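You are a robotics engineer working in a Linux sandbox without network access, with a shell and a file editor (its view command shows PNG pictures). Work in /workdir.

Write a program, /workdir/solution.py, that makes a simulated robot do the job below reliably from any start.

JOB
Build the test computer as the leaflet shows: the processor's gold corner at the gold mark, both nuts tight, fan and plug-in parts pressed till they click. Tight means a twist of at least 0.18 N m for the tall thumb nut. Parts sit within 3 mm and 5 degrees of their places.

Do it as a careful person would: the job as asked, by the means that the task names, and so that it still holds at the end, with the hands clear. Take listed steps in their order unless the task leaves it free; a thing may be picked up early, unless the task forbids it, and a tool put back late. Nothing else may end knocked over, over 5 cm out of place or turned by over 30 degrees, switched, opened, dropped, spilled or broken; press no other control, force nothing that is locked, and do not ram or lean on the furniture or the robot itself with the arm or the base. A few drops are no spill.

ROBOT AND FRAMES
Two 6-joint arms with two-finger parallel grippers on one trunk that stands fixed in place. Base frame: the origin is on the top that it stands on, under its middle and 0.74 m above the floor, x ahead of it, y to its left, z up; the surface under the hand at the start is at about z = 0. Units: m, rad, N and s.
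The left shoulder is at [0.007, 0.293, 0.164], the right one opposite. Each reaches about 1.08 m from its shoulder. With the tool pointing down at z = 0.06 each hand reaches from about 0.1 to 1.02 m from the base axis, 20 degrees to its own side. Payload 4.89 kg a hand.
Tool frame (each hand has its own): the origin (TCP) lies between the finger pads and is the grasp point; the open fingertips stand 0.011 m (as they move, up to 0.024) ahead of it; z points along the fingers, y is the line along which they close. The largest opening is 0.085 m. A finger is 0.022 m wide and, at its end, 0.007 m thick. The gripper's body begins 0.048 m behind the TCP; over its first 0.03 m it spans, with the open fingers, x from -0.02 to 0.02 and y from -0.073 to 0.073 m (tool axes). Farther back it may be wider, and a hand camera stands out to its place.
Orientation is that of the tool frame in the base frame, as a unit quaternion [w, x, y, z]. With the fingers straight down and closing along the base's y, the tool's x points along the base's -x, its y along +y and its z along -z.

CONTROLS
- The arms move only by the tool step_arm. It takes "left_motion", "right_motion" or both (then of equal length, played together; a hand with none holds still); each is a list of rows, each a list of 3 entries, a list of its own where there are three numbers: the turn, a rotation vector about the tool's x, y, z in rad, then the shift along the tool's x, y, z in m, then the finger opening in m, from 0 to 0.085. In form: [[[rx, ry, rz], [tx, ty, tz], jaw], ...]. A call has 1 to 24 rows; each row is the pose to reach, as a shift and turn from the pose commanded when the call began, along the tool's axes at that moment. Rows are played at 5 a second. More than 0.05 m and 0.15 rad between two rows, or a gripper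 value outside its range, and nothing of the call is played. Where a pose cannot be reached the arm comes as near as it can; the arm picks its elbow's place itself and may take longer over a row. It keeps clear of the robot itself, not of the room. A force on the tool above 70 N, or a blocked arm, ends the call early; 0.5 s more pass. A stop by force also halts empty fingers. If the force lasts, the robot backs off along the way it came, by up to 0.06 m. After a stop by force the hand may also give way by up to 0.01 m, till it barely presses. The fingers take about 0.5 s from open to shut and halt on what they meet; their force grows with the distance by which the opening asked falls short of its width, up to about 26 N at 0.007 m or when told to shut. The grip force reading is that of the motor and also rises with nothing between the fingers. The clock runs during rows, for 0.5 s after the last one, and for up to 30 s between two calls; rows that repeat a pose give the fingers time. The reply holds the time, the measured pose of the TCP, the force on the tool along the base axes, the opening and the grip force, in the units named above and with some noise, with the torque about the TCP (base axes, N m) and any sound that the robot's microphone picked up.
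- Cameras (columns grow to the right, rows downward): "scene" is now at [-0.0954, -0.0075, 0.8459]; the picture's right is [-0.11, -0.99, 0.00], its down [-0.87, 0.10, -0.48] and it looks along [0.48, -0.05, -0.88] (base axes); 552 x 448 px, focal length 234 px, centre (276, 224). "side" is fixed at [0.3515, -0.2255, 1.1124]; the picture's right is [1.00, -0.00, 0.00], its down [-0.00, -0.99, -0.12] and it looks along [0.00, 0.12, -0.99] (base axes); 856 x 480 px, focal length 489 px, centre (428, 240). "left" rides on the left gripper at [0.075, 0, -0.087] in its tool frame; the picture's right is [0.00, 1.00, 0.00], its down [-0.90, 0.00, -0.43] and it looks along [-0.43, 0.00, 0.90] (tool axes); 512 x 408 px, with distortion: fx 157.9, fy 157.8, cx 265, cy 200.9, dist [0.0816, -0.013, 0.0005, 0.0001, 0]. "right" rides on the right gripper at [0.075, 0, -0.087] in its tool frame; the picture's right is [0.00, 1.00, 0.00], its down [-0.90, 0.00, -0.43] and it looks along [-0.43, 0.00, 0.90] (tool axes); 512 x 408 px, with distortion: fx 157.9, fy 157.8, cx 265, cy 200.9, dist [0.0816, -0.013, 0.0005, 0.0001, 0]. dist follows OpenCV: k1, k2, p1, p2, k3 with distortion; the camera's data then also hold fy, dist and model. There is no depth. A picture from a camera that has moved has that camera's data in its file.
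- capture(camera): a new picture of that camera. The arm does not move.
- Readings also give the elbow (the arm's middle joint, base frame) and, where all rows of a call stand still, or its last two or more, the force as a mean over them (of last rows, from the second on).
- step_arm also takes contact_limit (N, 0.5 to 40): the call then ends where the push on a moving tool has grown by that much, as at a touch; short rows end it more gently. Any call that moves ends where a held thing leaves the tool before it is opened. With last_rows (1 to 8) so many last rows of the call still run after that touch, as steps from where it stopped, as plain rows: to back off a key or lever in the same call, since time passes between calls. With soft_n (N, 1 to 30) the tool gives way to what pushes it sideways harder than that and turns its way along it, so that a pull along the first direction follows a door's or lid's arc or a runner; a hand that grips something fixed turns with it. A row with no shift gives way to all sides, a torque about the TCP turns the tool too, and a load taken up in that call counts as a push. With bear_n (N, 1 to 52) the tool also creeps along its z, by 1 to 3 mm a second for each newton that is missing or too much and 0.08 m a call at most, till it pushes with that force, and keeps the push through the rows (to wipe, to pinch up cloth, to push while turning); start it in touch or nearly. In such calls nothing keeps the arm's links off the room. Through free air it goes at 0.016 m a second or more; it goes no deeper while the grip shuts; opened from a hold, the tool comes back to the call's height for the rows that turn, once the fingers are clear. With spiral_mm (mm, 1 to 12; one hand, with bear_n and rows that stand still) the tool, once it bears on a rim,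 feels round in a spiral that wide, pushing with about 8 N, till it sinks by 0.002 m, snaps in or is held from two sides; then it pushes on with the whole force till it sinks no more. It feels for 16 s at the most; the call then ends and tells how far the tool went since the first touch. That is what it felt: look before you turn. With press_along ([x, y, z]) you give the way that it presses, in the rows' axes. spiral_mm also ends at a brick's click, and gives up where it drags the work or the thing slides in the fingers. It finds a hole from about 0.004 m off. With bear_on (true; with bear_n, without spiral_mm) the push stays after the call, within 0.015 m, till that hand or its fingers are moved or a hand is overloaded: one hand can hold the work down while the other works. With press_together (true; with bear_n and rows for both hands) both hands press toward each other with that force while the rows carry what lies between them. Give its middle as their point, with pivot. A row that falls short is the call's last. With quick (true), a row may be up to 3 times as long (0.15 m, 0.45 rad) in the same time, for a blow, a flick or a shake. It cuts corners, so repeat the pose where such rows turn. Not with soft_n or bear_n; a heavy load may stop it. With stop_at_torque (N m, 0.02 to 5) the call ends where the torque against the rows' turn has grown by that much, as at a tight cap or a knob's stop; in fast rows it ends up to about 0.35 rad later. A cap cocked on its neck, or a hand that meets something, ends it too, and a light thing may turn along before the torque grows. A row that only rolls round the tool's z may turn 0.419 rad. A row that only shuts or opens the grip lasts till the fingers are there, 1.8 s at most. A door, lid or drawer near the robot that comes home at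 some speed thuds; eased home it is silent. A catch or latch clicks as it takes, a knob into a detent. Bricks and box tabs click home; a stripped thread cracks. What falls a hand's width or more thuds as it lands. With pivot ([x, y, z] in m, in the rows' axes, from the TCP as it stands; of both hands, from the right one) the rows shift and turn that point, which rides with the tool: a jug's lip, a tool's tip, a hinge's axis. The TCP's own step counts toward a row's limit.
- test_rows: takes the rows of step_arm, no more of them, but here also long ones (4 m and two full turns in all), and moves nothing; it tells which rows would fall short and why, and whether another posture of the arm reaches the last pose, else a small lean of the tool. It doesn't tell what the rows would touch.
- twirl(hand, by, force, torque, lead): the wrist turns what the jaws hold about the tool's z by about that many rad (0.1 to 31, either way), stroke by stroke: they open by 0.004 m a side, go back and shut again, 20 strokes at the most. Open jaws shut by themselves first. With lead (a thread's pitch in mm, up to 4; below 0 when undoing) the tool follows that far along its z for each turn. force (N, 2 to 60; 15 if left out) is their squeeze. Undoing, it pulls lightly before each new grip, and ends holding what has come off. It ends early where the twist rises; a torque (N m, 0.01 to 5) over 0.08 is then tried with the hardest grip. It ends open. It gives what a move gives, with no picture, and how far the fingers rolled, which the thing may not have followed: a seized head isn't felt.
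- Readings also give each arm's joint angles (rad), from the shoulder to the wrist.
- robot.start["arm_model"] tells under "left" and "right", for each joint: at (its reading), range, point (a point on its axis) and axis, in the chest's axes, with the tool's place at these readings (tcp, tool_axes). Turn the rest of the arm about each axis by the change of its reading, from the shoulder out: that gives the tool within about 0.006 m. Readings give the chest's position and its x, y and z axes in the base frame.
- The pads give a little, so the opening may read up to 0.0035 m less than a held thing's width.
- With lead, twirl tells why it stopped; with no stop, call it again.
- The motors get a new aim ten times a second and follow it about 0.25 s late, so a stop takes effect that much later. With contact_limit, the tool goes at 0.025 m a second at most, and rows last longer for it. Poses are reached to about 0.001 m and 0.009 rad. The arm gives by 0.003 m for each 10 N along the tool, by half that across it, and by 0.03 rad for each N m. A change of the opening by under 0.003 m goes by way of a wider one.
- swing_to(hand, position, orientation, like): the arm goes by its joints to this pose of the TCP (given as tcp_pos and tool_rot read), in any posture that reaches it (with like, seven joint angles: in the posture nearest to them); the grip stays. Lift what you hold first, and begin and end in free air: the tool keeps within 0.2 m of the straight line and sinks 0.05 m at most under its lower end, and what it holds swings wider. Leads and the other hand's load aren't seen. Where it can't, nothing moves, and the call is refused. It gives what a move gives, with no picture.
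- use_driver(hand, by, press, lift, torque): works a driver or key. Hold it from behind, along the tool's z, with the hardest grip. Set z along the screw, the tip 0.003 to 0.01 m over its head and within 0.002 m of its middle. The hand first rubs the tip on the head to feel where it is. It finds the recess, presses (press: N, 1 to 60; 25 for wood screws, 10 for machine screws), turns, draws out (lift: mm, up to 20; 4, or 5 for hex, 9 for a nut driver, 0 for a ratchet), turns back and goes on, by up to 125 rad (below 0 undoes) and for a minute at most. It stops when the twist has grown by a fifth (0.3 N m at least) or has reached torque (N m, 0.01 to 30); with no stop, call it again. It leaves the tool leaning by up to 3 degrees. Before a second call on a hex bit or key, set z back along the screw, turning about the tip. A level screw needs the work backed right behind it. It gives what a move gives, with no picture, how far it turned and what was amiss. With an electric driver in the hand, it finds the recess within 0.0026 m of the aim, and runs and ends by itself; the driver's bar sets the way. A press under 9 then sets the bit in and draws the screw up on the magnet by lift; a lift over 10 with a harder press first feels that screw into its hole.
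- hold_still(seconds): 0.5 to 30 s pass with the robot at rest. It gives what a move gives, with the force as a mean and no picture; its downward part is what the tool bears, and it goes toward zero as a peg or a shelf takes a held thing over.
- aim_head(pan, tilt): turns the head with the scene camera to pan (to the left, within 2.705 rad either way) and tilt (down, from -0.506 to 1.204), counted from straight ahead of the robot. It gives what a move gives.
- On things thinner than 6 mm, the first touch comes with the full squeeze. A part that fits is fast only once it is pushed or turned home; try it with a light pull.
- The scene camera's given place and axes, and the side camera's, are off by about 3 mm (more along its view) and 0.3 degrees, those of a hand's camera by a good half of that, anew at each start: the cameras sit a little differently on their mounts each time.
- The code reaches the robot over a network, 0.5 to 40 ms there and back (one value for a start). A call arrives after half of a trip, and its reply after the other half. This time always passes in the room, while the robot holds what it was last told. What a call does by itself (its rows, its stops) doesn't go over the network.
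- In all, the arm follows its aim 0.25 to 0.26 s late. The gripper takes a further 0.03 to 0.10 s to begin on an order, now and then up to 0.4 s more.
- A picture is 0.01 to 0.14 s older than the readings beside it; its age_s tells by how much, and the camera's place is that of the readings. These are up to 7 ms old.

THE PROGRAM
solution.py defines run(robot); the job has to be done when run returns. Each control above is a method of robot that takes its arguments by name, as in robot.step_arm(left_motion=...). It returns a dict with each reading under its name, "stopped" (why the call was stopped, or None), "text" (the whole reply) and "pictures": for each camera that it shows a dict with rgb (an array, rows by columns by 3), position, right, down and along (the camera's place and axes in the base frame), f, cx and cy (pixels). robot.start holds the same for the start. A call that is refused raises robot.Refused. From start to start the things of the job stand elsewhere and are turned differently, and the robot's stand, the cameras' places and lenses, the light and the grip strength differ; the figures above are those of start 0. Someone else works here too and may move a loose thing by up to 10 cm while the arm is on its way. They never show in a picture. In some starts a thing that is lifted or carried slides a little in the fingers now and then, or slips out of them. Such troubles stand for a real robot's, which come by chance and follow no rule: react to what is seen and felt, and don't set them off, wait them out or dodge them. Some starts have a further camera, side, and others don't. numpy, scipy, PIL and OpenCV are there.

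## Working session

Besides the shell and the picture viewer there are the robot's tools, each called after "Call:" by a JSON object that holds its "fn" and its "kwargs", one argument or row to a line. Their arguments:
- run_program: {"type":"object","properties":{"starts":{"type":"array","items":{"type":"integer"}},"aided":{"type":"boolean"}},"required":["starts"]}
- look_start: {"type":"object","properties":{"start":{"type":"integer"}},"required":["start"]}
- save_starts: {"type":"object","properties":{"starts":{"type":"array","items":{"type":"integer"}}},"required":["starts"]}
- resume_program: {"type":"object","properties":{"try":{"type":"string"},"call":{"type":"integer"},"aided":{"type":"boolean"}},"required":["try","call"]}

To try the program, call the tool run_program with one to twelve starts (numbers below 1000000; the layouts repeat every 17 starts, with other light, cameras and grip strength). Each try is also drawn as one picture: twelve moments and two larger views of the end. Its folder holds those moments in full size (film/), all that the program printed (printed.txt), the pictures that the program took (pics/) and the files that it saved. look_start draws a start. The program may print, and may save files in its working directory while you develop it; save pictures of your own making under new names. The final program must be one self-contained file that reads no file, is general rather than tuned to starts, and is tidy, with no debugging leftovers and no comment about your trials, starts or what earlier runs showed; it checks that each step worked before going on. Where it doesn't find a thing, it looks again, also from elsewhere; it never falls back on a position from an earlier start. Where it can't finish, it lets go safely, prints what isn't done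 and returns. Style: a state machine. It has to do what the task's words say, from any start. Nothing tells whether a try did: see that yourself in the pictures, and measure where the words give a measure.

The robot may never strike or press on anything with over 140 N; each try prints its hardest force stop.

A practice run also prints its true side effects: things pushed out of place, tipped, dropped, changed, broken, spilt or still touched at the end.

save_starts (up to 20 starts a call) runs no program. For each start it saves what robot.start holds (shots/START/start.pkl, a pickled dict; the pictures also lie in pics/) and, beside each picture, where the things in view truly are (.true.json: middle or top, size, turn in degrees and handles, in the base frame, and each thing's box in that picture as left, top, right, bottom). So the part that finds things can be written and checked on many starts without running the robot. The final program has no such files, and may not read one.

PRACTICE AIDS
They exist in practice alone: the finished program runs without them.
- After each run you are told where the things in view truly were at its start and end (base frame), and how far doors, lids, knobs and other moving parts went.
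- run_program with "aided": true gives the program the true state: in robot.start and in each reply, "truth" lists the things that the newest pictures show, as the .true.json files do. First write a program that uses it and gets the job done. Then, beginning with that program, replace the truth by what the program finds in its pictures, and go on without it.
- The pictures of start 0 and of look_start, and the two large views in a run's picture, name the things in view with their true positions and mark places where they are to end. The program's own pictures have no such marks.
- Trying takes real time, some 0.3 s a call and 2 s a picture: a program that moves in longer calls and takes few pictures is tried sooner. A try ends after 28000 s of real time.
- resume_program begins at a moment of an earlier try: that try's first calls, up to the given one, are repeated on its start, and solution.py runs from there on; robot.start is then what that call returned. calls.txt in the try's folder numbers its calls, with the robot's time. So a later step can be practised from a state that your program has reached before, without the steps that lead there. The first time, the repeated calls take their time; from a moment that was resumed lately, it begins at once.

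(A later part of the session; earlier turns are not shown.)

```bash
cd /workdir; python3 -c "
import json,glob
for s in range(17):
    th={}
    for c in ['side','scene','left','right']:
        try: d=json.load(open(f'shots/{s}/pics/000_{c}.true.json'))
        except: continue
        for t in d['things']:
            th[(t['name'],tuple(t['centre']))]=t
    print('==',s)
    for k,t in sorted(th.items()): print('  ',t['name'],t['centre'],t['size'],t['yaw'],t['tilt'],t['foot_top_z'],{a:b for a,b in t.items() if a not in ('name','centre','size','yaw','tilt','foot_top_z','box')} or '')
"
```

```text
== 0
   backup battery [0.356, -0.438, 0.019] [0.085, 0.018, 0.021] -13.0 0 [0.008, 0.029] 
   buzzer [0.182, 0.061, 0.008] [0.017, 0.017, 0.023] 117.0 91 [0.0, 0.017] 
   computer kitting board [0.375, -0.085, 0.016] [0.76, 0.3, 0.032] -90.0 0 [0.0, 0.032] 
   cooling fan [0.367, 0.185, 0.021] [0.05, 0.05, 0.015] -54.0 13 [0.008, 0.034] 
   copper block [0.265, 0.175, 0.022] [0.038, 0.038, 0.008] -90.0 0 [0.018, 0.026] 
   disk drive [0.45, 0.24, 0.058] [0.012, 0.07, 0.1] -90.0 0 [0.008, 0.108] 
   finned cooler [0.176, -0.074, 0.019] [0.114, 0.05, 0.037] -108.0 0 [0.0, 0.037] 
   leaflet [0.65, -0.057, 0.133] [0.42, 0.193, 0.265] -91.0 0 [0.0, 0.265] 
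   memory module [0.315, -0.394, 0.025] [0.006, 0.133, 0.034] -90.0 2 [0.008, 0.042] 
   memory module [0.315, -0.354, 0.025] [0.006, 0.133, 0.034] -90.0 2 [0.008, 0.042] 
   memory module [0.315, -0.314, 0.025] [0.006, 0.133, 0.034] -90.0 2 [0.008, 0.042] 
   memory module [0.315, -0.274, 0.025] [0.006, 0.133, 0.034] -90.0 2 [0.008, 0.042] 
   network card [0.573, -0.411, 0.006] [0.08, 0.017, 0.053] 25.0 90 [-0.007, 0.019] 
   salvaged processor [0.265, 0.105, 0.02] [0.038, 0.038, 0.005] -90.0 0 [0.018, 0.023] 
   tall thumb nut [0.386, 0.081, 0.027] [0.026, 0.026, 0.038] -56.0 0 [0.008, 0.046] 
   tall thumb nut [0.467, 0.146, 0.027] [0.026, 0.026, 0.038] 148.0 0 [0.008, 0.046] 
== 1
   backup battery [0.223, -0.4, 0.019] [0.085, 0.018, 0.021] 16.0 0 [0.008, 0.029] 
   buzzer [0.136, 0.206, 0.008] [0.017, 0.017, 0.023] 77.0 91 [0.0, 0.017] 
   computer kitting board [0.325, -0.035, 0.016] [0.76, 0.3, 0.032] -90.0 0 [0.0, 0.032] 
   cooling fan [0.344, 0.389, 0.008] [0.05, 0.05, 0.015] 171.0 0 [0.0, 0.015] 
   copper block [0.215, 0.225, 0.022] [0.038, 0.038, 0.008] -90.0 0 [0.018, 0.026] 
   disk drive [0.4, 0.29, 0.058] [0.012, 0.07, 0.1] -90.0 0 [0.008, 0.108] 
   finned cooler [0.435, 0.123, 0.027] [0.114, 0.05, 0.037] 102.0 0 [0.008, 0.045] 
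   leaflet [0.612, -0.027, 0.133] [0.42, 0.193, 0.265] -94.0 0 [0.0, 0.265] 
   memory module [0.265, -0.344, 0.025] [0.006, 0.133, 0.034] -90.0 2 [0.008, 0.042] 
   memory module [0.265, -0.304, 0.025] [0.006, 0.133, 0.034] -90.0 2 [0.008, 0.042] 
   memory module [0.265, -0.264, 0.025] [0.006, 0.133, 0.034] -90.0 2 [0.008, 0.042] 
   memory module [0.265, -0.224, 0.025] [0.006, 0.133, 0.034] -90.0 2 [0.008, 0.042] 
   network card [0.345, -0.396, 0.014] [0.08, 0.017, 0.053] 154.0 90 [0.001, 0.027] 
   salvaged processor [0.215, 0.155, 0.02] [0.038, 0.038, 0.005] -90.0 0 [0.018, 0.023] 
   tall thumb nut [0.365, 0.155, 0.027] [0.026, 0.026, 0.038] 90.0 0 [0.008, 0.046] 
   tall thumb nut [0.435, 0.238, 0.027] [0.026, 0.026, 0.038] 44.0 0 [0.008, 0.046] 
== 2
   backup battery [0.369, -0.217, 0.019] [0.085, 0.018, 0.021] 96.0 0 [0.008, 0.029] 
   buzzer [0.086, -0.033, 0.009] [0.017, 0.017, 0.023] 40.0 91 [-0.003, 0.02] 
   computer kitting board [0.275, -0.085, 0.016] [0.76, 0.3, 0.032] -90.0 0 [0.0, 0.032] 
   cooling fan [0.189, 0.269, 0.022] [0.05, 0.05, 0.015] 55.0 15 [0.008, 0.035] 
   copper block [0.165, 0.175, 0.022] [0.038, 0.038, 0.008] -90.0 0 [0.018, 0.026] 
   disk drive [0.35, 0.24, 0.058] [0.012, 0.07, 0.1] -90.0 0 [0.008, 0.108] 
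   finned cooler [0.24, 0.14, 0.037] [0.114, 0.05, 0.037] -90.0 0 [0.018, 0.055] 
   leaflet [0.577, -0.083, 0.133] [0.42, 0.193, 0.265] -90.0 0 [0.0, 0.265] 
   memory module [0.215, -0.394, 0.025] [0.006, 0.133, 0.034] -90.0 2 [0.008, 0.042] 
   memory module [0.215, -0.354, 0.025] [0.006, 0.133, 0.034] -90.0 2 [0.008, 0.042] 
   memory module [0.215, -0.314, 0.025] [0.006, 0.133, 0.034] -90.0 2 [0.008, 0.042] 
   memory module [0.215, -0.274, 0.025] [0.006, 0.133, 0.034] -90.0 2 [0.008, 0.042] 
   network card [0.387, -0.394, 0.014] [0.08, 0.017, 0.053] 95.0 90 [0.001, 0.027] 
   salvaged processor [0.165, 0.105, 0.02] [0.038, 0.038, 0.005] -90.0 0 [0.018, 0.023] 
   tall thumb nut [0.315, 0.165, 0.027] [0.026, 0.026, 0.038] 90.0 0 [0.008, 0.046] 
   tall thumb nut [0.343, 0.115, 0.027] [0.026, 0.026, 0.038] 103.0 0 [0.008, 0.046] 
== 3
   backup battery [0.503, -0.268, 0.019] [0.085, 0.018, 0.021] -127.0 0 [0.008, 0.029] 
   buzzer [0.454, 0.331, 0.009] [0.017, 0.017, 0.023] -174.0 91 [-0.001, 0.018] 
   computer kitting board [0.375, -0.085, 0.016] [0.76, 0.3, 0.032] -90.0 0 [0.0, 0.032] 
   cooling fan [0.374, 0.259, 0.021] [0.05, 0.05, 0.015] 177.0 13 [0.008, 0.035] 
   copper block [0.265, 0.175, 0.022] [0.038, 0.038, 0.008] -90.0 0 [0.018, 0.026] 
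   disk drive [0.45, 0.24, 0.058] [0.012, 0.07, 0.1] -90.0 0 [0.008, 0.108] 
   finned cooler [0.34, 0.14, 0.037] [0.114, 0.05, 0.037] -90.0 0 [0.018, 0.055] 
   leaflet [0.668, -0.061, 0.133] [0.42, 0.193, 0.265] -92.0 0 [0.0, 0.265] 
   memory module [0.315, -0.394, 0.025] [0.006, 0.133, 0.034] -90.0 2 [0.008, 0.042] 
   memory module [0.315, -0.354, 0.025] [0.006, 0.133, 0.034] -90.0 2 [0.008, 0.042] 
   memory module [0.315, -0.314, 0.025] [0.006, 0.133, 0.034] -90.0 2 [0.008, 0.042] 
   memory module [0.315, -0.274, 0.025] [0.006, 0.133, 0.034] -90.0 2 [0.008, 0.042] 
   network card [0.457, -0.379, 0.015] [0.08, 0.017, 0.053] -143.0 94 [0.0, 0.031] 
   salvaged processor [0.265, 0.105, 0.02] [0.038, 0.038, 0.005] -90.0 0 [0.018, 0.023] 
   tall thumb nut [0.445, 0.159, 0.027] [0.026, 0.026, 0.038] -76.0 0 [0.008, 0.046] 
   tall thumb nut [0.476, 0.006, 0.027] [0.026, 0.026, 0.038] 73.0 0 [0.008, 0.046] 
== 4
   backup battery [0.485, -0.327, 0.017] [0.085, 0.018, 0.021] 20.0 9 [0.0, 0.034] 
   buzzer [0.451, 0.134, 0.017] [0.017, 0.017, 0.023] -18.0 91 [0.006, 0.027] 
   cooling fan [0.292, 0.428, 0.008] [0.05, 0.05, 0.015] 87.0 0 [0.0, 0.015] 
   copper block [0.215, 0.275, 0.022] [0.038, 0.038, 0.008] -90.0 0 [0.018, 0.026] 
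   disk drive [0.4, 0.34, 0.058] [0.012, 0.07, 0.1] -90.0 0 [0.008, 0.108] 
   finned cooler [0.464, 0.205, 0.027] [0.114, 0.05, 0.037] 98.0 0 [0.008, 0.045] 
   leaflet [0.621, -0.022, 0.133] [0.42, 0.193, 0.265] -89.0 0 [0.0, 0.265] 
   memory module [0.265, -0.294, 0.025] [0.006, 0.133, 0.034] -90.0 2 [0.008, 0.042] 
   memory module [0.265, -0.254, 0.025] [0.006, 0.133, 0.034] -90.0 2 [0.008, 0.042] 
   memory module [0.265, -0.214, 0.025] [0.006, 0.133, 0.034] -90.0 2 [0.008, 0.042] 
   memory module [0.265, -0.174, 0.025] [0.006, 0.133, 0.034] -90.0 2 [0.008, 0.042] 
   network card [0.162, -0.207, 0.007] [0.08, 0.017, 0.053] -79.0 90 [-0.004, 0.018] 
   salvaged processor [0.215, 0.205, 0.02] [0.038, 0.038, 0.005] -90.0 0 [0.018, 0.023] 
   tall thumb nut [0.309, 0.275, 0.027] [0.026, 0.026, 0.038] 110.0 0 [0.008, 0.046] 
   tall thumb nut [0.389, 0.188, 0.027] [0.026, 0.026, 0.038] 110.0 0 [0.008, 0.046] 
== 5
   backup battery [0.468, -0.322, 0.011] [0.085, 0.018, 0.021] 146.0 0 [0.0, 0.021] 
   buzzer [0.187, 0.32, 0.017] [0.017, 0.017, 0.023] -109.0 91 [0.007, 0.026] 
   computer kitting board [0.275, -0.035, 0.016] [0.76, 0.3, 0.032] -90.0 0 [0.0, 0.032] 
   cooling fan [0.266, 0.337, 0.02] [0.05, 0.05, 0.015] 162.0 23 [0.0, 0.039] 
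   copper block [0.165, 0.225, 0.022] [0.038, 0.038, 0.008] -90.0 0 [0.018, 0.026] 
   disk drive [0.35, 0.29, 0.058] [0.012, 0.07, 0.1] -90.0 0 [0.008, 0.108] 
   finned cooler [0.362, 0.37, 0.024] [0.114, 0.05, 0.037] -94.0 6 [0.0, 0.048] 
   leaflet [0.549, -0.037, 0.133] [0.42, 0.193, 0.265] -88.0 0 [0.0, 0.265] 
   memory module [0.215, -0.344, 0.025] [0.006, 0.133, 0.034] -90.0 2 [0.008, 0.042] 
   memory module [0.215, -0.304, 0.025] [0.006, 0.133, 0.034] -90.0 2 [0.008, 0.042] 
   memory module [0.215, -0.264, 0.025] [0.006, 0.133, 0.034] -90.0 2 [0.008, 0.042] 
   memory module [0.215, -0.224, 0.025] [0.006, 0.133, 0.034] -90.0 2 [0.008, 0.042] 
   network card [0.305, -0.446, 0.008] [0.08, 0.017, 0.053] -97.0 88 [-0.011, 0.028] 
   salvaged processor [0.165, 0.155, 0.02] [0.038, 0.038, 0.005] -90.0 0 [0.018, 0.023] 
   tall thumb nut [0.401, 0.084, 0.027] [0.026, 0.026, 0.038] 164.0 0 [0.008, 0.046] 
   tall thumb nut [0.436, 0.269, 0.019] [0.026, 0.026, 0.038] -92.0 0 [0.0, 0.038] 
== 6
   backup battery [0.191, -0.292, 0.009] [0.085, 0.018, 0.021] -75.0 90 [0.0, 0.018] 
   buzzer [0.543, 0.33, 0.012] [0.017, 0.017, 0.023] -96.0 180 [0.0, 0.023] 
   computer kitting board [0.375, -0.085, 0.016] [0.76, 0.3, 0.032] -90.0 0 [0.0, 0.032] 
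   cooling fan [0.336, 0.287, 0.019] [0.05, 0.05, 0.015] -170.0 23 [0.001, 0.038] 
   copper block [0.265, 0.175, 0.022] [0.038, 0.038, 0.008] -90.0 0 [0.018, 0.026] 
   disk drive [0.45, 0.24, 0.058] [0.012, 0.07, 0.1] -90.0 0 [0.008, 0.108] 
   finned cooler [0.209, 0.267, 0.029] [0.114, 0.05, 0.037] 159.0 11 [0.0, 0.057] 
   leaflet [0.669, -0.105, 0.133] [0.42, 0.193, 0.265] -92.0 0 [0.0, 0.265] 
   memory module [0.315, -0.394, 0.025] [0.006, 0.133, 0.034] -90.0 2 [0.008, 0.042] 
   memory module [0.315, -0.354, 0.025] [0.006, 0.133, 0.034] -90.0 2 [0.008, 0.042] 
   memory module [0.315, -0.314, 0.025] [0.006, 0.133, 0.034] -90.0 2 [0.008, 0.042] 
   memory module [0.315, -0.274, 0.025] [0.006, 0.133, 0.034] -90.0 2 [0.008, 0.042] 
   network card [0.495, -0.083, 0.014] [0.08, 0.017, 0.053] 167.0 90 [0.001, 0.027] 
   salvaged processor [0.265, 0.105, 0.02] [0.038, 0.038, 0.005] -90.0 0 [0.018, 0.023] 
   tall thumb nut [0.4, 0.184, 0.027] [0.026, 0.026, 0.038] -180.0 0 [0.008, 0.046] 
   tall thumb nut [0.449, 0.037, 0.027] [0.026, 0.026, 0.038] -82.0 0 [0.008, 0.046] 
== 7
   backup battery [0.544, -0.239, 0.011] [0.085, 0.018, 0.021] -91.0 0 [0.0, 0.021] 
   buzzer [0.204, 0.278, 0.008] [0.017, 0.017, 0.023] 147.0 91 [0.0, 0.017] 
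   computer kitting board [0.375, -0.085, 0.016] [0.76, 0.3, 0.032] -90.0 0 [0.0, 0.032] 
   cooling fan [0.322, 0.313, 0.013] [0.05, 0.05, 0.015] 135.0 9 [0.0, 0.026] 
   copper block [0.265, 0.175, 0.022] [0.038, 0.038, 0.008] -90.0 0 [0.018, 0.026] 
   disk drive [0.45, 0.24, 0.058] [0.012, 0.07, 0.1] -90.0 0 [0.008, 0.108] 
   finned cooler [0.165, 0.202, 0.019] [0.114, 0.05, 0.037] 2.0 0 [0.0, 0.037] 
   leaflet [0.676, -0.152, 0.133] [0.42, 0.193, 0.265] -90.0 0 [0.0, 0.265] 
   memory module [0.315, -0.394, 0.025] [0.006, 0.133, 0.034] -90.0 2 [0.008, 0.042] 
   memory module [0.315, -0.354, 0.025] [0.006, 0.133, 0.034] -90.0 2 [0.008, 0.042] 
   memory module [0.315, -0.314, 0.025] [0.006, 0.133, 0.034] -90.0 2 [0.008, 0.042] 
   memory module [0.315, -0.274, 0.025] [0.006, 0.133, 0.034] -90.0 2 [0.008, 0.042] 
   network card [0.22, -0.076, 0.012] [0.08, 0.017, 0.053] -88.0 105 [-0.008, 0.032] 
   salvaged processor [0.265, 0.105, 0.02] [0.038, 0.038, 0.005] -90.0 0 [0.018, 0.023] 
   tall thumb nut [0.476, 0.075, 0.027] [0.026, 0.026, 0.038] 38.0 0 [0.008, 0.046] 
   tall thumb nut [0.517, 0.182, 0.027] [0.026, 0.026, 0.038] -177.0 0 [0.008, 0.046] 
== 8
   backup battery [0.515, -0.201, 0.019] [0.085, 0.018, 0.021] -99.0 0 [0.008, 0.029] 
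   buzzer [0.382, 0.317, 0.017] [0.017, 0.017, 0.023] -100.0 91 [0.007, 0.026] 
   computer kitting board [0.375, 0.065, 0.016] [0.76, 0.3, 0.032] -90.0 0 [0.0, 0.032] 
   cooling fan [0.357, 0.472, 0.012] [0.05, 0.05, 0.015] 63.0 8 [0.0, 0.024] 
   copper block [0.265, 0.325, 0.022] [0.038, 0.038, 0.008] -90.0 0 [0.018, 0.026] 
   disk drive [0.45, 0.39, 0.058] [0.012, 0.07, 0.1] -90.0 0 [0.008, 0.108] 
   finned cooler [0.51, 0.286, 0.027] [0.114, 0.05, 0.037] 94.0 0 [0.008, 0.045] 
   leaflet [0.667, 0.045, 0.133] [0.42, 0.193, 0.265] -92.0 0 [0.0, 0.265] 
   memory module [0.315, -0.244, 0.025] [0.006, 0.133, 0.034] -90.0 2 [0.008, 0.042] 
   memory module [0.315, -0.204, 0.025] [0.006, 0.133, 0.034] -90.0 2 [0.008, 0.042] 
   memory module [0.315, -0.164, 0.025] [0.006, 0.133, 0.034] -90.0 2 [0.008, 0.042] 
   memory module [0.315, -0.124, 0.025] [0.006, 0.133, 0.034] -90.0 2 [0.008, 0.042] 
   network card [0.193, 0.049, 0.007] [0.08, 0.017, 0.053] -43.0 90 [-0.004, 0.018] 
   salvaged processor [0.265, 0.255, 0.02] [0.038, 0.038, 0.005] -90.0 0 [0.018, 0.023] 
   tall thumb nut [0.441, 0.319, 0.027] [0.026, 0.026, 0.038] 154.0 0 [0.008, 0.046] 
   tall thumb nut [0.446, 0.233, 0.027] [0.026, 0.026, 0.038] -27.0 0 [0.008, 0.046] 
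== 9
   backup battery [0.479, -0.462, 0.019] [0.085, 0.018, 0.021] 46.0 0 [0.008, 0.029] 
   buzzer [0.182, 0.018, 0.009] [0.017, 0.017, 0.023] 43.0 91 [-0.001, 0.018] 
   cooling fan [0.366, 0.332, 0.008] [0.05, 0.05, 0.015] 81.0 0 [0.0, 0.015] 
   copper block [0.265, 0.175, 0.022] [0.038, 0.038, 0.008] -90.0 0 [0.018, 0.026] 
   disk drive [0.45, 0.24, 0.058] [0.012, 0.07, 0.1] -90.0 0 [0.008, 0.108] 
   finned cooler [0.169, 0.169, 0.019] [0.114, 0.05, 0.037] -80.0 0 [0.0, 0.037] 
   leaflet [0.656, -0.143, 0.133] [0.42, 0.193, 0.265] -86.0 0 [0.0, 0.265] 
   memory module [0.315, -0.394, 0.025] [0.006, 0.133, 0.034] -90.0 2 [0.008, 0.042] 
   memory module [0.315, -0.354, 0.025] [0.006, 0.133, 0.034] -90.0 2 [0.008, 0.042] 
   memory module [0.315, -0.314, 0.025] [0.006, 0.133, 0.034] -90.0 2 [0.008, 0.042] 
   memory module [0.315, -0.274, 0.025] [0.006, 0.133, 0.034] -90.0 2 [0.008, 0.042] 
   network card [0.362, -0.48, 0.01] [0.08, 0.017, 0.053] -115.0 89 [-0.012, 0.031] 
   salvaged processor [0.265, 0.105, 0.02] [0.038, 0.038, 0.005] -90.0 0 [0.018, 0.023] 
   tall thumb nut [0.449, 0.138, 0.027] [0.026, 0.026, 0.038] 11.0 0 [0.008, 0.046] 
   tall thumb nut [0.483, 0.075, 0.027] [0.026, 0.026, 0.038] -102.0 0 [0.008, 0.046] 
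== 10
   backup battery [0.29, -0.397, 0.011] [0.085, 0.018, 0.021] -145.0 0 [0.0, 0.021] 
   buzzer [0.398, 0.152, 0.017] [0.017, 0.017, 0.023] -36.0 91 [0.008, 0.025] 
   computer kitting board [0.275, 0.015, 0.016] [0.76, 0.3, 0.032] -90.0 0 [0.0, 0.032] 
   cooling fan [0.275, 0.406, 0.014] [0.05, 0.05, 0.015] 144.0 10 [0.0, 0.027] 
   copper block [0.165, 0.275, 0.022] [0.038, 0.038, 0.008] -90.0 0 [0.018, 0.026] 
   disk drive [0.35, 0.34, 0.058] [0.012, 0.07, 0.1] -90.0 0 [0.008, 0.108] 
   finned cooler [0.093, -0.002, 0.019] [0.114, 0.05, 0.037] -88.0 0 [0.0, 0.037] 
   leaflet [0.575, -0.051, 0.133] [0.42, 0.193, 0.265] -88.0 0 [0.0, 0.265] 
   memory module [0.215, -0.294, 0.025] [0.006, 0.133, 0.034] -90.0 2 [0.008, 0.042] 
   memory module [0.215, -0.254, 0.025] [0.006, 0.133, 0.034] -90.0 2 [0.008, 0.042] 
   memory module [0.215, -0.214, 0.025] [0.006, 0.133, 0.034] -90.0 2 [0.008, 0.042] 
   memory module [0.215, -0.174, 0.025] [0.006, 0.133, 0.034] -90.0 2 [0.008, 0.042] 
   network card [0.355, -0.221, 0.028] [0.08, 0.017, 0.053] -80.0 48 [-0.006, 0.061] 
   salvaged processor [0.165, 0.205, 0.02] [0.038, 0.038, 0.005] -90.0 0 [0.018, 0.023] 
   tall thumb nut [0.356, 0.199, 0.027] [0.026, 0.026, 0.038] -37.0 0 [0.008, 0.046] 
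   tall thumb nut [0.383, 0.254, 0.027] [0.026, 0.026, 0.038] -140.0 0 [0.008, 0.046] 
== 11
   backup battery [0.514, -0.277, 0.011] [0.085, 0.018, 0.021] -102.0 0 [0.0, 0.021] 
   buzzer [0.376, 0.26, 0.016] [0.017, 0.017, 0.023] -31.0 91 [0.005, 0.028] 
   computer kitting board [0.325, 0.015, 0.016] [0.76, 0.3, 0.032] -90.0 0 [0.0, 0.032] 
   cooling fan [0.303, 0.265, 0.024] [0.05, 0.05, 0.015] 0.0 22 [0.008, 0.04] 
   copper block [0.215, 0.275, 0.022] [0.038, 0.038, 0.008] -90.0 0 [0.018, 0.026] 
   disk drive [0.4, 0.34, 0.058] [0.012, 0.07, 0.1] -90.0 0 [0.008, 0.108] 
   finned cooler [0.286, 0.449, 0.019] [0.114, 0.05, 0.037] 139.0 0 [0.0, 0.037] 
   leaflet [0.62, 0.018, 0.133] [0.42, 0.193, 0.265] -91.0 0 [0.0, 0.265] 
   memory module [0.265, -0.294, 0.025] [0.006, 0.133, 0.034] -90.0 2 [0.008, 0.042] 
   memory module [0.265, -0.254, 0.025] [0.006, 0.133, 0.034] -90.0 2 [0.008, 0.042] 
   memory module [0.265, -0.214, 0.025] [0.006, 0.133, 0.034] -90.0 2 [0.008, 0.042] 
   memory module [0.265, -0.174, 0.025] [0.006, 0.133, 0.034] -90.0 2 [0.008, 0.042] 
   network card [0.135, -0.122, 0.006] [0.08, 0.017, 0.053] -82.0 90 [-0.007, 0.019] 
   salvaged processor [0.215, 0.205, 0.02] [0.038, 0.038, 0.005] -90.0 0 [0.018, 0.023] 
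   tall thumb nut [0.434, 0.14, 0.027] [0.026, 0.026, 0.038] -166.0 0 [0.008, 0.046] 
   tall thumb nut [0.457, 0.236, 0.027] [0.026, 0.026, 0.038] -156.0 0 [0.008, 0.046] 
== 12
   backup battery [0.502, -0.3, 0.015] [0.085, 0.018, 0.021] -162.0 7 [0.0, 0.031] 
   buzzer [0.269, 0.365, 0.008] [0.017, 0.017, 0.023] 119.0 91 [0.0, 0.017] 
   computer kitting board [0.325, -0.035, 0.016] [0.76, 0.3, 0.032] -90.0 0 [0.0, 0.032] 
   cooling fan [0.304, 0.255, 0.021] [0.05, 0.05, 0.015] 148.0 9 [0.008, 0.033] 
   copper block [0.215, 0.225, 0.022] [0.038, 0.038, 0.008] -90.0 0 [0.018, 0.026] 
   disk drive [0.4, 0.29, 0.058] [0.012, 0.07, 0.1] -90.0 0 [0.008, 0.108] 
   finned cooler [0.118, 0.21, 0.019] [0.114, 0.05, 0.037] -129.0 0 [0.0, 0.037] 
   leaflet [0.603, 0.009, 0.133] [0.42, 0.193, 0.265] -91.0 0 [0.0, 0.265] 
   memory module [0.265, -0.344, 0.025] [0.006, 0.133, 0.034] -90.0 2 [0.008, 0.042] 
   memory module [0.265, -0.304, 0.025] [0.006, 0.133, 0.034] -90.0 2 [0.008, 0.042] 
   memory module [0.265, -0.264, 0.025] [0.006, 0.133, 0.034] -90.0 2 [0.008, 0.042] 
   memory module [0.265, -0.224, 0.025] [0.006, 0.133, 0.034] -90.0 2 [0.008, 0.042] 
   network card [0.415, -0.062, 0.014] [0.08, 0.017, 0.053] 95.0 90 [0.001, 0.027] 
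   salvaged processor [0.215, 0.155, 0.02] [0.038, 0.038, 0.005] -90.0 0 [0.018, 0.023] 
   tall thumb nut [0.4, 0.23, 0.027] [0.026, 0.026, 0.038] -80.0 0 [0.008, 0.046] 
   tall thumb nut [0.414, 0.086, 0.027] [0.026, 0.026, 0.038] -101.0 0 [0.008, 0.046] 
== 13
   backup battery [0.498, -0.174, 0.019] [0.085, 0.018, 0.021] 96.0 0 [0.008, 0.029] 
   buzzer [0.552, 0.153, 0.009] [0.017, 0.017, 0.023] 146.0 91 [-0.001, 0.018] 
   computer kitting board [0.375, -0.085, 0.016] [0.76, 0.3, 0.032] -90.0 0 [0.0, 0.032] 
   cooling fan [0.345, 0.341, 0.008] [0.05, 0.05, 0.015] 8.0 0 [0.0, 0.015] 
   copper block [0.265, 0.175, 0.022] [0.038, 0.038, 0.008] -90.0 0 [0.018, 0.026] 
   disk drive [0.45, 0.24, 0.058] [0.012, 0.07, 0.1] -90.0 0 [0.008, 0.108] 
   finned cooler [0.208, 0.306, 0.024] [0.114, 0.05, 0.037] -9.0 10 [-0.002, 0.05] 
   leaflet [0.676, -0.106, 0.133] [0.42, 0.193, 0.265] -89.0 0 [0.0, 0.265] 
   memory module [0.315, -0.394, 0.025] [0.006, 0.133, 0.034] -90.0 2 [0.008, 0.042] 
   memory module [0.315, -0.354, 0.025] [0.006, 0.133, 0.034] -90.0 2 [0.008, 0.042] 
   memory module [0.315, -0.314, 0.025] [0.006, 0.133, 0.034] -90.0 2 [0.008, 0.042] 
   memory module [0.315, -0.274, 0.025] [0.006, 0.133, 0.034] -90.0 2 [0.008, 0.042] 
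   network card [0.529, -0.076, 0.007] [0.08, 0.017, 0.053] 78.0 90 [-0.004, 0.018] 
   salvaged processor [0.265, 0.105, 0.02] [0.038, 0.038, 0.005] -90.0 0 [0.018, 0.023] 
   tall thumb nut [0.367, 0.129, 0.027] [0.026, 0.026, 0.038] -157.0 0 [0.008, 0.046] 
   tall thumb nut [0.374, 0.19, 0.027] [0.026, 0.026, 0.038] -55.0 0 [0.008, 0.046] 
== 14
   backup battery [0.401, -0.326, 0.02] [0.085, 0.018, 0.021] 78.0 14 [0.008, 0.033] 
   buzzer [0.192, 0.328, 0.017] [0.017, 0.017, 0.023] 39.0 91 [0.006, 0.027] 
   computer kitting board [0.275, -0.035, 0.016] [0.76, 0.3, 0.032] -90.0 0 [0.0, 0.032] 
   cooling fan [0.231, 0.271, 0.022] [0.05, 0.05, 0.015] -24.0 16 [0.008, 0.036] 
   copper block [0.165, 0.225, 0.022] [0.038, 0.038, 0.008] -90.0 0 [0.018, 0.026] 
   disk drive [0.35, 0.29, 0.058] [0.012, 0.07, 0.1] -90.0 0 [0.008, 0.108] 
   finned cooler [0.447, 0.285, 0.023] [0.114, 0.05, 0.037] 97.0 10 [-0.001, 0.047] 
   leaflet [0.574, -0.014, 0.133] [0.42, 0.193, 0.265] -92.0 0 [0.0, 0.265] 
   memory module [0.215, -0.344, 0.025] [0.006, 0.133, 0.034] -90.0 2 [0.008, 0.042] 
   memory module [0.215, -0.304, 0.025] [0.006, 0.133, 0.034] -90.0 2 [0.008, 0.042] 
   memory module [0.215, -0.264, 0.025] [0.006, 0.133, 0.034] -90.0 2 [0.008, 0.042] 
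   memory module [0.215, -0.224, 0.025] [0.006, 0.133, 0.034] -90.0 2 [0.008, 0.042] 
   network card [0.395, 0.051, 0.014] [0.08, 0.017, 0.053] -1.0 90 [0.001, 0.027] 
   salvaged processor [0.165, 0.155, 0.02] [0.038, 0.038, 0.005] -90.0 0 [0.018, 0.023] 
   tall thumb nut [0.328, 0.241, 0.027] [0.026, 0.026, 0.038] 5.0 0 [0.008, 0.046] 
   tall thumb nut [0.388, 0.113, 0.027] [0.026, 0.026, 0.038] 118.0 0 [0.008, 0.046] 
== 15
   backup battery [0.49, -0.255, 0.021] [0.085, 0.018, 0.021] 69.0 4 [0.008, 0.034] 
   buzzer [0.448, 0.452, 0.009] [0.017, 0.017, 0.023] -133.0 91 [-0.001, 0.018] 
   computer kitting board [0.375, 0.015, 0.016] [0.76, 0.3, 0.032] -90.0 0 [0.0, 0.032] 
   cooling fan [0.319, 0.415, 0.013] [0.05, 0.05, 0.015] -31.0 9 [0.0, 0.025] 
   copper block [0.265, 0.275, 0.022] [0.038, 0.038, 0.008] -90.0 0 [0.018, 0.026] 
   disk drive [0.45, 0.34, 0.058] [0.012, 0.07, 0.1] -90.0 0 [0.008, 0.108] 
   finned cooler [0.558, 0.297, 0.023] [0.114, 0.05, 0.037] 137.0 6 [-0.001, 0.048] 
   leaflet [0.651, -0.004, 0.133] [0.42, 0.193, 0.265] -90.0 0 [0.0, 0.265] 
   memory module [0.314, -0.254, 0.025] [0.006, 0.133, 0.034] -90.0 3 [0.008, 0.042] 
   memory module [0.315, -0.294, 0.025] [0.006, 0.133, 0.034] -90.0 2 [0.008, 0.042] 
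   memory module [0.315, -0.214, 0.025] [0.006, 0.133, 0.034] -90.0 2 [0.008, 0.042] 
   memory module [0.315, -0.174, 0.025] [0.006, 0.133, 0.034] -90.0 2 [0.008, 0.042] 
   network card [0.412, -0.281, 0.019] [0.08, 0.017, 0.053] 147.0 92 [0.008, 0.03] 
   salvaged processor [0.265, 0.205, 0.02] [0.038, 0.038, 0.005] -90.0 0 [0.018, 0.023] 
   tall thumb nut [0.354, 0.323, 0.027] [0.026, 0.026, 0.038] 153.0 0 [0.008, 0.046] 
   tall thumb nut [0.443, 0.25, 0.027] [0.026, 0.026, 0.038] -121.0 0 [0.008, 0.046] 
== 16
   backup battery [0.47, -0.483, 0.016] [0.085, 0.018, 0.021] 117.0 8 [0.0, 0.032] 
   buzzer [0.537, 0.105, 0.008] [0.017, 0.017, 0.023] 94.0 91 [-0.004, 0.021] 
   computer kitting board [0.375, -0.085, 0.016] [0.76, 0.3, 0.032] -90.0 0 [0.0, 0.032] 
   cooling fan [0.352, 0.23, 0.024] [0.05, 0.05, 0.015] -147.0 14 [0.008, 0.039] 
   copper block [0.265, 0.175, 0.022] [0.038, 0.038, 0.008] -90.0 0 [0.018, 0.026] 
   disk drive [0.45, 0.24, 0.058] [0.012, 0.07, 0.1] -90.0 0 [0.008, 0.108] 
   finned cooler [0.201, 0.309, 0.019] [0.114, 0.05, 0.037] -108.0 0 [0.0, 0.037] 
   leaflet [0.668, -0.05, 0.133] [0.42, 0.193, 0.265] -93.0 0 [0.0, 0.265] 
   memory module [0.315, -0.394, 0.025] [0.006, 0.133, 0.034] -90.0 2 [0.008, 0.042] 
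   memory module [0.315, -0.354, 0.025] [0.006, 0.133, 0.034] -90.0 2 [0.008, 0.042] 
   memory module [0.315, -0.314, 0.025] [0.006, 0.133, 0.034] -90.0 2 [0.008, 0.042] 
   memory module [0.315, -0.274, 0.025] [0.006, 0.133, 0.034] -90.0 2 [0.008, 0.042] 
   network card [0.457, -0.372, 0.016] [0.08, 0.017, 0.053] 22.0 90 [0.007, 0.025] 
   salvaged processor [0.265, 0.105, 0.02] [0.038, 0.038, 0.005] -90.0 0 [0.018, 0.023] 
   tall thumb nut [0.379, 0.163, 0.027] [0.026, 0.026, 0.038] -134.0 0 [0.008, 0.046] 
   tall thumb nut [0.481, 0.05, 0.027] [0.026, 0.026, 0.038] 162.0 0 [0.008, 0.046] 
```

```bash
cd /workdir; mkdir -p v; python3 -c "
import cv2,numpy as np
ims=[]
for s in range(17):
    im=cv2.imread(f'shots/{s}/pics/000_side.png'); print(s,im.shape, cv2.imread(f'shots/{s}/pics/000_scene.png').shape,cv2.imread(f'shots/{s}/pics/000_left.png').shape)
im=cv2.imread('shots/0/pics/000_side.png')[60:430,330:650]
cv2.imwrite('v/a.png',cv2.resize(im,None,fx=3.5,fy=3.5,interpolation=cv2.INTER_CUBIC))
"; for s in 0 1 2 3 4 5 6 7 8; do cat shots/$s/pics/000_left.json; echo; cat shots/$s/pics/000_scene.json; echo; cat shots/$s/pics/000_side.json; echo; done
```

```text
0 (480, 856, 3) (448, 552, 3) (408, 512, 3)
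1 (480, 856, 3) (448, 552, 3) (408, 512, 3)
2 (480, 856, 3) (448, 552, 3) (408, 512, 3)
3 (480, 856, 3) (448, 552, 3) (408, 512, 3)
4 (480, 856, 3) (448, 552, 3) (408, 512, 3)
5 (480, 856, 3) (448, 552, 3) (408, 512, 3)
6 (480, 856, 3) (448, 552, 3) (408, 512, 3)
7 (480, 856, 3) (448, 552, 3) (408, 512, 3)
8 (480, 856, 3) (448, 552, 3) (408, 512, 3)
9 (480, 856, 3) (448, 552, 3) (408, 512, 3)
10 (480, 856, 3) (448, 552, 3) (408, 512, 3)
11 (480, 856, 3) (448, 552, 3) (408, 512, 3)
12 (480, 856, 3) (448, 552, 3) (408, 512, 3)
13 (480, 856, 3) (448, 552, 3) (408, 512, 3)
14 (480, 856, 3) (448, 552, 3) (408, 512, 3)
15 (480, 856, 3) (448, 552, 3) (408, 512, 3)
16 (480, 856, 3) (448, 552, 3) (408, 512, 3)
{"position": [0.5654, 0.0321, 0.3378], "right": [0.0001, 1.0, 0.0002], "down": [0.902, -0.0002, 0.4318], "along": [0.4318, 0.0001, -0.902], "f": 157.9, "cx": 265.0, "cy": 200.9, "fy": 157.8, "dist": [0.0816, -0.013, 0.0005, 0.0001, 0], "model": "radial", "age_s": 0.029}
{"position": [-0.0954, -0.0075, 0.8459], "right": [-0.1146, -0.9934, 0.0], "down": [-0.8722, 0.1006, -0.4787], "along": [0.4756, -0.0548, -0.878], "f": 233.6, "cx": 276.0, "cy": 224.0, "age_s": 0.051}
{"position": [0.3515, -0.2255, 1.1124], "right": [1.0, -0.0039, 0.0], "down": [-0.0038, -0.9932, -0.1166], "along": [0.0005, 0.1166, -0.9932], "f": 489.1, "cx": 428.0, "cy": 240.0, "age_s": 0.117}
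{"position": [0.4499, 0.199, 0.4434], "right": [-0.0002, 1.0, 0.0011], "down": [0.9026, -0.0003, 0.4304], "along": [0.4304, 0.0011, -0.9026], "f": 157.9, "cx": 265.0, "cy": 200.9, "fy": 157.8, "dist": [0.0816, -0.013, 0.0005, 0.0001, 0], "model": "radial", "age_s": 0.03}
{"position": [-0.0979, -0.0042, 0.8433], "right": [-0.0678, -0.9977, 0.0], "down": [-0.8946, 0.0608, -0.4428], "along": [0.4417, -0.03, -0.8966], "f": 214.0, "cx": 276.0, "cy": 224.0, "age_s": 0.02}
{"position": [0.0427, 0.122, 1.0781], "right": [-0.5989, -0.8008, 0.0], "down": [-0.7663, 0.5731, -0.2904], "along": [0.2326, -0.1739, -0.9569], "f": 447.2, "cx": 428.0, "cy": 240.0, "age_s": 0.043}
{"position": [0.4793, 0.0944, 0.355], "right": [-0.0001, 1.0, -0.0001], "down": [0.9029, 0.0002, 0.4299], "along": [0.4299, -0.0001, -0.9029], "f": 157.9, "cx": 265.0, "cy": 200.9, "fy": 157.8, "dist": [0.0816, -0.013, 0.0005, 0.0001, 0], "model": "radial", "age_s": 0.035}
{"position": [-0.102, -0.0126, 0.8408], "right": [-0.2127, -0.9771, 0.0], "down": [-0.8934, 0.1945, -0.405], "along": [0.3957, -0.0861, -0.9143], "f": 216.5, "cx": 276.0, "cy": 224.0, "age_s": 0.033}
{"position": [0.2503, -0.1492, 1.0841], "right": [0.9817, -0.1906, 0.0], "down": [-0.1891, -0.9739, -0.1256], "along": [0.0239, 0.1233, -0.9921], "f": 468.0, "cx": 428.0, "cy": 240.0, "age_s": 0.088}
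{"position": [0.4604, 0.1674, 0.4123], "right": [-0.0001, 1.0, 0.0], "down": [0.9021, 0.0, 0.4317], "along": [0.4317, 0.0001, -0.9021], "f": 157.9, "cx": 265.0, "cy": 200.9, "fy": 157.8, "dist": [0.0816, -0.013, 0.0005, 0.0001, 0], "model": "radial", "age_s": 0.036}
{"position": [-0.0934, -0.0052, 0.8477], "right": [-0.0785, -0.9969, 0.0], "down": [-0.8624, 0.0679, -0.5016], "along": [0.5, -0.0394, -0.8651], "f": 269.2, "cx": 276.0, "cy": 224.0, "age_s": 0.05}
{"position": [0.1456, -0.1522, 1.0844], "right": [0.5859, -0.8104, 0.0], "down": [-0.7824, -0.5657, -0.2606], "along": [0.2112, 0.1527, -0.9654], "f": 576.3, "cx": 428.0, "cy": 240.0, "age_s": 0.104}
{"position": [0.4989, 0.2853, 0.4072], "right": [-0.0014, 1.0, -0.0018], "down": [0.9027, 0.002, 0.4304], "along": [0.4304, -0.001, -0.9027], "f": 157.9, "cx": 265.0, "cy": 200.9, "fy": 157.8, "dist": [0.0816, -0.013, 0.0005, 0.0001, 0], "model": "radial", "age_s": 0.048}
{"position": [-0.096, 0.0073, 0.8454], "right": [0.1136, -0.9935, 0.0], "down": [-0.8766, -0.1002, -0.4706], "along": [0.4676, 0.0534, -0.8823], "f": 238.2, "cx": 276.0, "cy": 224.0, "age_s": 0.046}
{"position": [0.2885, -0.0478, 1.1299], "right": [0.9736, -0.2282, 0.0], "down": [-0.2271, -0.9689, -0.0982], "along": [0.0224, 0.0956, -0.9952], "f": 435.4, "cx": 428.0, "cy": 240.0, "age_s": 0.089}
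{"position": [0.4821, 0.3528, 0.3424], "right": [-0.0001, 1.0, -0.0002], "down": [0.9021, 0.0002, 0.4317], "along": [0.4317, -0.0001, -0.9021], "f": 157.9, "cx": 265.0, "cy": 200.9, "fy": 157.8, "dist": [0.0816, -0.013, 0.0005, 0.0001, 0], "model": "radial", "age_s": 0.053}
{"position": [-0.0923, -0.0048, 0.8488], "right": [-0.0709, -0.9975, 0.0], "down": [-0.8546, 0.0608, -0.5157], "along": [0.5144, -0.0366, -0.8567], "f": 257.0, "cx": 276.0, "cy": 224.0, "age_s": 0.049}
{"position": [0.2371, 0.2019, 1.1048], "right": [-0.9994, -0.0349, 0.0], "down": [-0.0342, 0.981, -0.1908], "along": [0.0067, -0.1907, -0.9816], "f": 452.3, "cx": 428.0, "cy": 240.0, "age_s": 0.079}
{"position": [0.4418, 0.2202, 0.4132], "right": [-0.0, 1.0, 0.001], "down": [0.9022, -0.0003, 0.4314], "along": [0.4314, 0.0009, -0.9022], "f": 157.9, "cx": 265.0, "cy": 200.9, "fy": 157.8, "dist": [0.0816, -0.013, 0.0005, 0.0001, 0], "model": "radial", "age_s": 0.094}
{"position": [-0.0954, 0.0015, 0.8455], "right": [0.0224, -0.9997, 0.0], "down": [-0.8808, -0.0197, -0.4731], "along": [0.473, 0.0106, -0.881], "f": 277.3, "cx": 276.0, "cy": 224.0, "age_s": 0.114}
{"position": [0.2164, -0.1019, 1.1176], "right": [0.7333, -0.6799, 0.0], "down": [-0.6772, -0.7305, -0.0883], "along": [0.06, 0.0647, -0.9961], "f": 431.5, "cx": 428.0, "cy": 240.0, "age_s": 0.097}
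{"position": [0.4303, 0.2411, 0.432], "right": [-0.0002, 1.0, 0.0003], "down": [0.9021, 0.0001, 0.4315], "along": [0.4315, 0.0003, -0.9021], "f": 157.9, "cx": 265.0, "cy": 200.9, "fy": 157.8, "dist": [0.0816, -0.013, 0.0005, 0.0001, 0], "model": "radial", "age_s": 0.036}
{"position": [-0.097, 0.0011, 0.844], "right": [0.0181, -0.9998, 0.0], "down": [-0.8915, -0.0162, -0.4528], "along": [0.4527, 0.0082, -0.8916], "f": 268.9, "cx": 276.0, "cy": 224.0, "age_s": 0.041}
{"position": [0.1669, -0.0258, 1.0467], "right": [0.024, -0.9997, 0.0], "down": [-0.9899, -0.0238, -0.1397], "along": [0.1396, 0.0034, -0.9902], "f": 569.9, "cx": 428.0, "cy": 240.0, "age_s": 0.072}
{"position": [0.435, 0.5165, 0.4009], "right": [-0.0001, 1.0, 0.0001], "down": [0.9031, 0.0, 0.4295], "along": [0.4295, 0.0001, -0.9031], "f": 157.9, "cx": 265.0, "cy": 200.9, "fy": 157.8, "dist": [0.0816, -0.013, 0.0005, 0.0001, 0], "model": "radial", "age_s": 0.024}
{"position": [-0.0968, 0.0096, 0.8449], "right": [0.1499, -0.9887, 0.0], "down": [-0.8757, -0.1327, -0.4643], "along": [0.4591, 0.0696, -0.8857], "f": 236.3, "cx": 276.0, "cy": 224.0, "age_s": 0.022}
{"position": [0.0237, -0.0182, 1.0571], "right": [0.2993, -0.9542, 0.0], "down": [-0.8981, -0.2817, -0.3376], "along": [0.3222, 0.101, -0.9413], "f": 508.0, "cx": 428.0, "cy": 240.0, "age_s": 0.083}
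```

View /workdir/v/a.png

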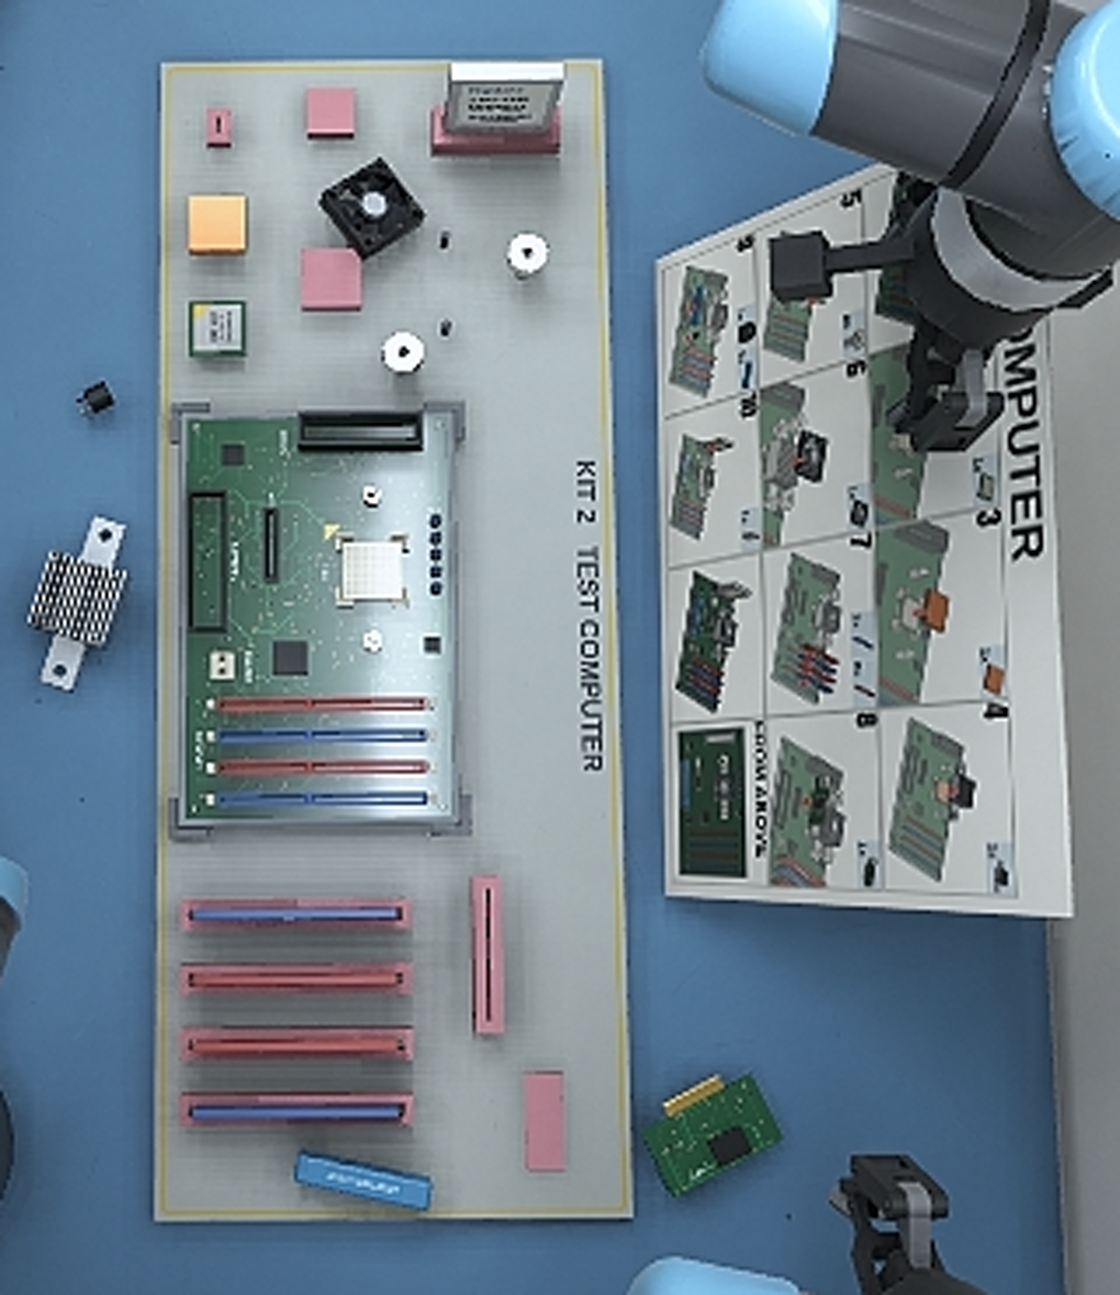

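```bash
cd /workdir; cat > tools.py <<'EOF'
import cv2,numpy as np,json,pickle,glob
def loadpic(base):
    c=json.load(open(base+'.json'))
    for k in ('position','right','down','along','dist'):
        if k in c: c[k]=np.array(c[k],float)
    c['rgb']=cv2.imread(base+'.png')[:,:,::-1].copy()
    return c
def project(c,P):
    P=np.asarray(P,float)-c['position']
    z=P@c['along']; x=P@c['right']/z; y=P@c['down']/z
    if 'dist' in c:
        k1,k2,p1,p2,k3=c['dist']; r2=x*x+y*y
        g=1+k1*r2+k2*r2*r2+k3*r2**3
        x,y=x*g+2*p1*x*y+p2*(r2+2*x*x), y*g+p1*(r2+2*y*y)+2*p2*x*y
    return np.stack([c['f']*x+c['cx'],c.get('fy',c['f'])*y+c['cy']],-1)
def ortho(c,x0,x1,y0,y1,z,res):
    xs=np.arange(x1,x0,-res); ys=np.arange(y1,y0,-res)
    X,Y=np.meshgrid(xs,ys,indexing='ij')
    uv=project(c,np.stack([X,Y,np.full_like(X,z)],-1)).astype(np.float32)
    return cv2.remap(c['rgb'],uv[...,0],uv[...,1],cv2.INTER_CUBIC)
def truth(s):
    th={}
    for c in ['side','scene','left','right']:
        try: d=json.load(open(f'shots/{s}/pics/000_{c}.true.json'))
        except: continue
        for t in d['things']: th[(t['name'],tuple(t['centre']))]=t
    return list(th.values())
def save(n,rgb): cv2.imwrite(n,np.ascontiguousarray(rgb[:,:,::-1]))
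EOF
python3 -c "
from tools import *
ims=[]
for s in range(17):
    c=loadpic(f'shots/{s}/pics/000_side')
    p=[t for t in truth(s) if t['name']=='copper block'][0]['centre']
    bx,by=p[0]+.11,p[1]-.26
    im=ortho(c,bx-.28,bx+.25,by-.48,by+.50,.015,.001).copy()
    cv2.putText(im,str(s),(5,30),0,1,(255,255,0),2)
    ims.append(im[:530,:980])
ims.append(ims[0]*0)
for k in range(3):
    a=ims[6*k:6*k+6]
    save(f'v/m{k}.png',np.vstack([np.hstack(a[2*i:2*i+2]) for i in range(3)]))
"
```

```text
(no output)
```

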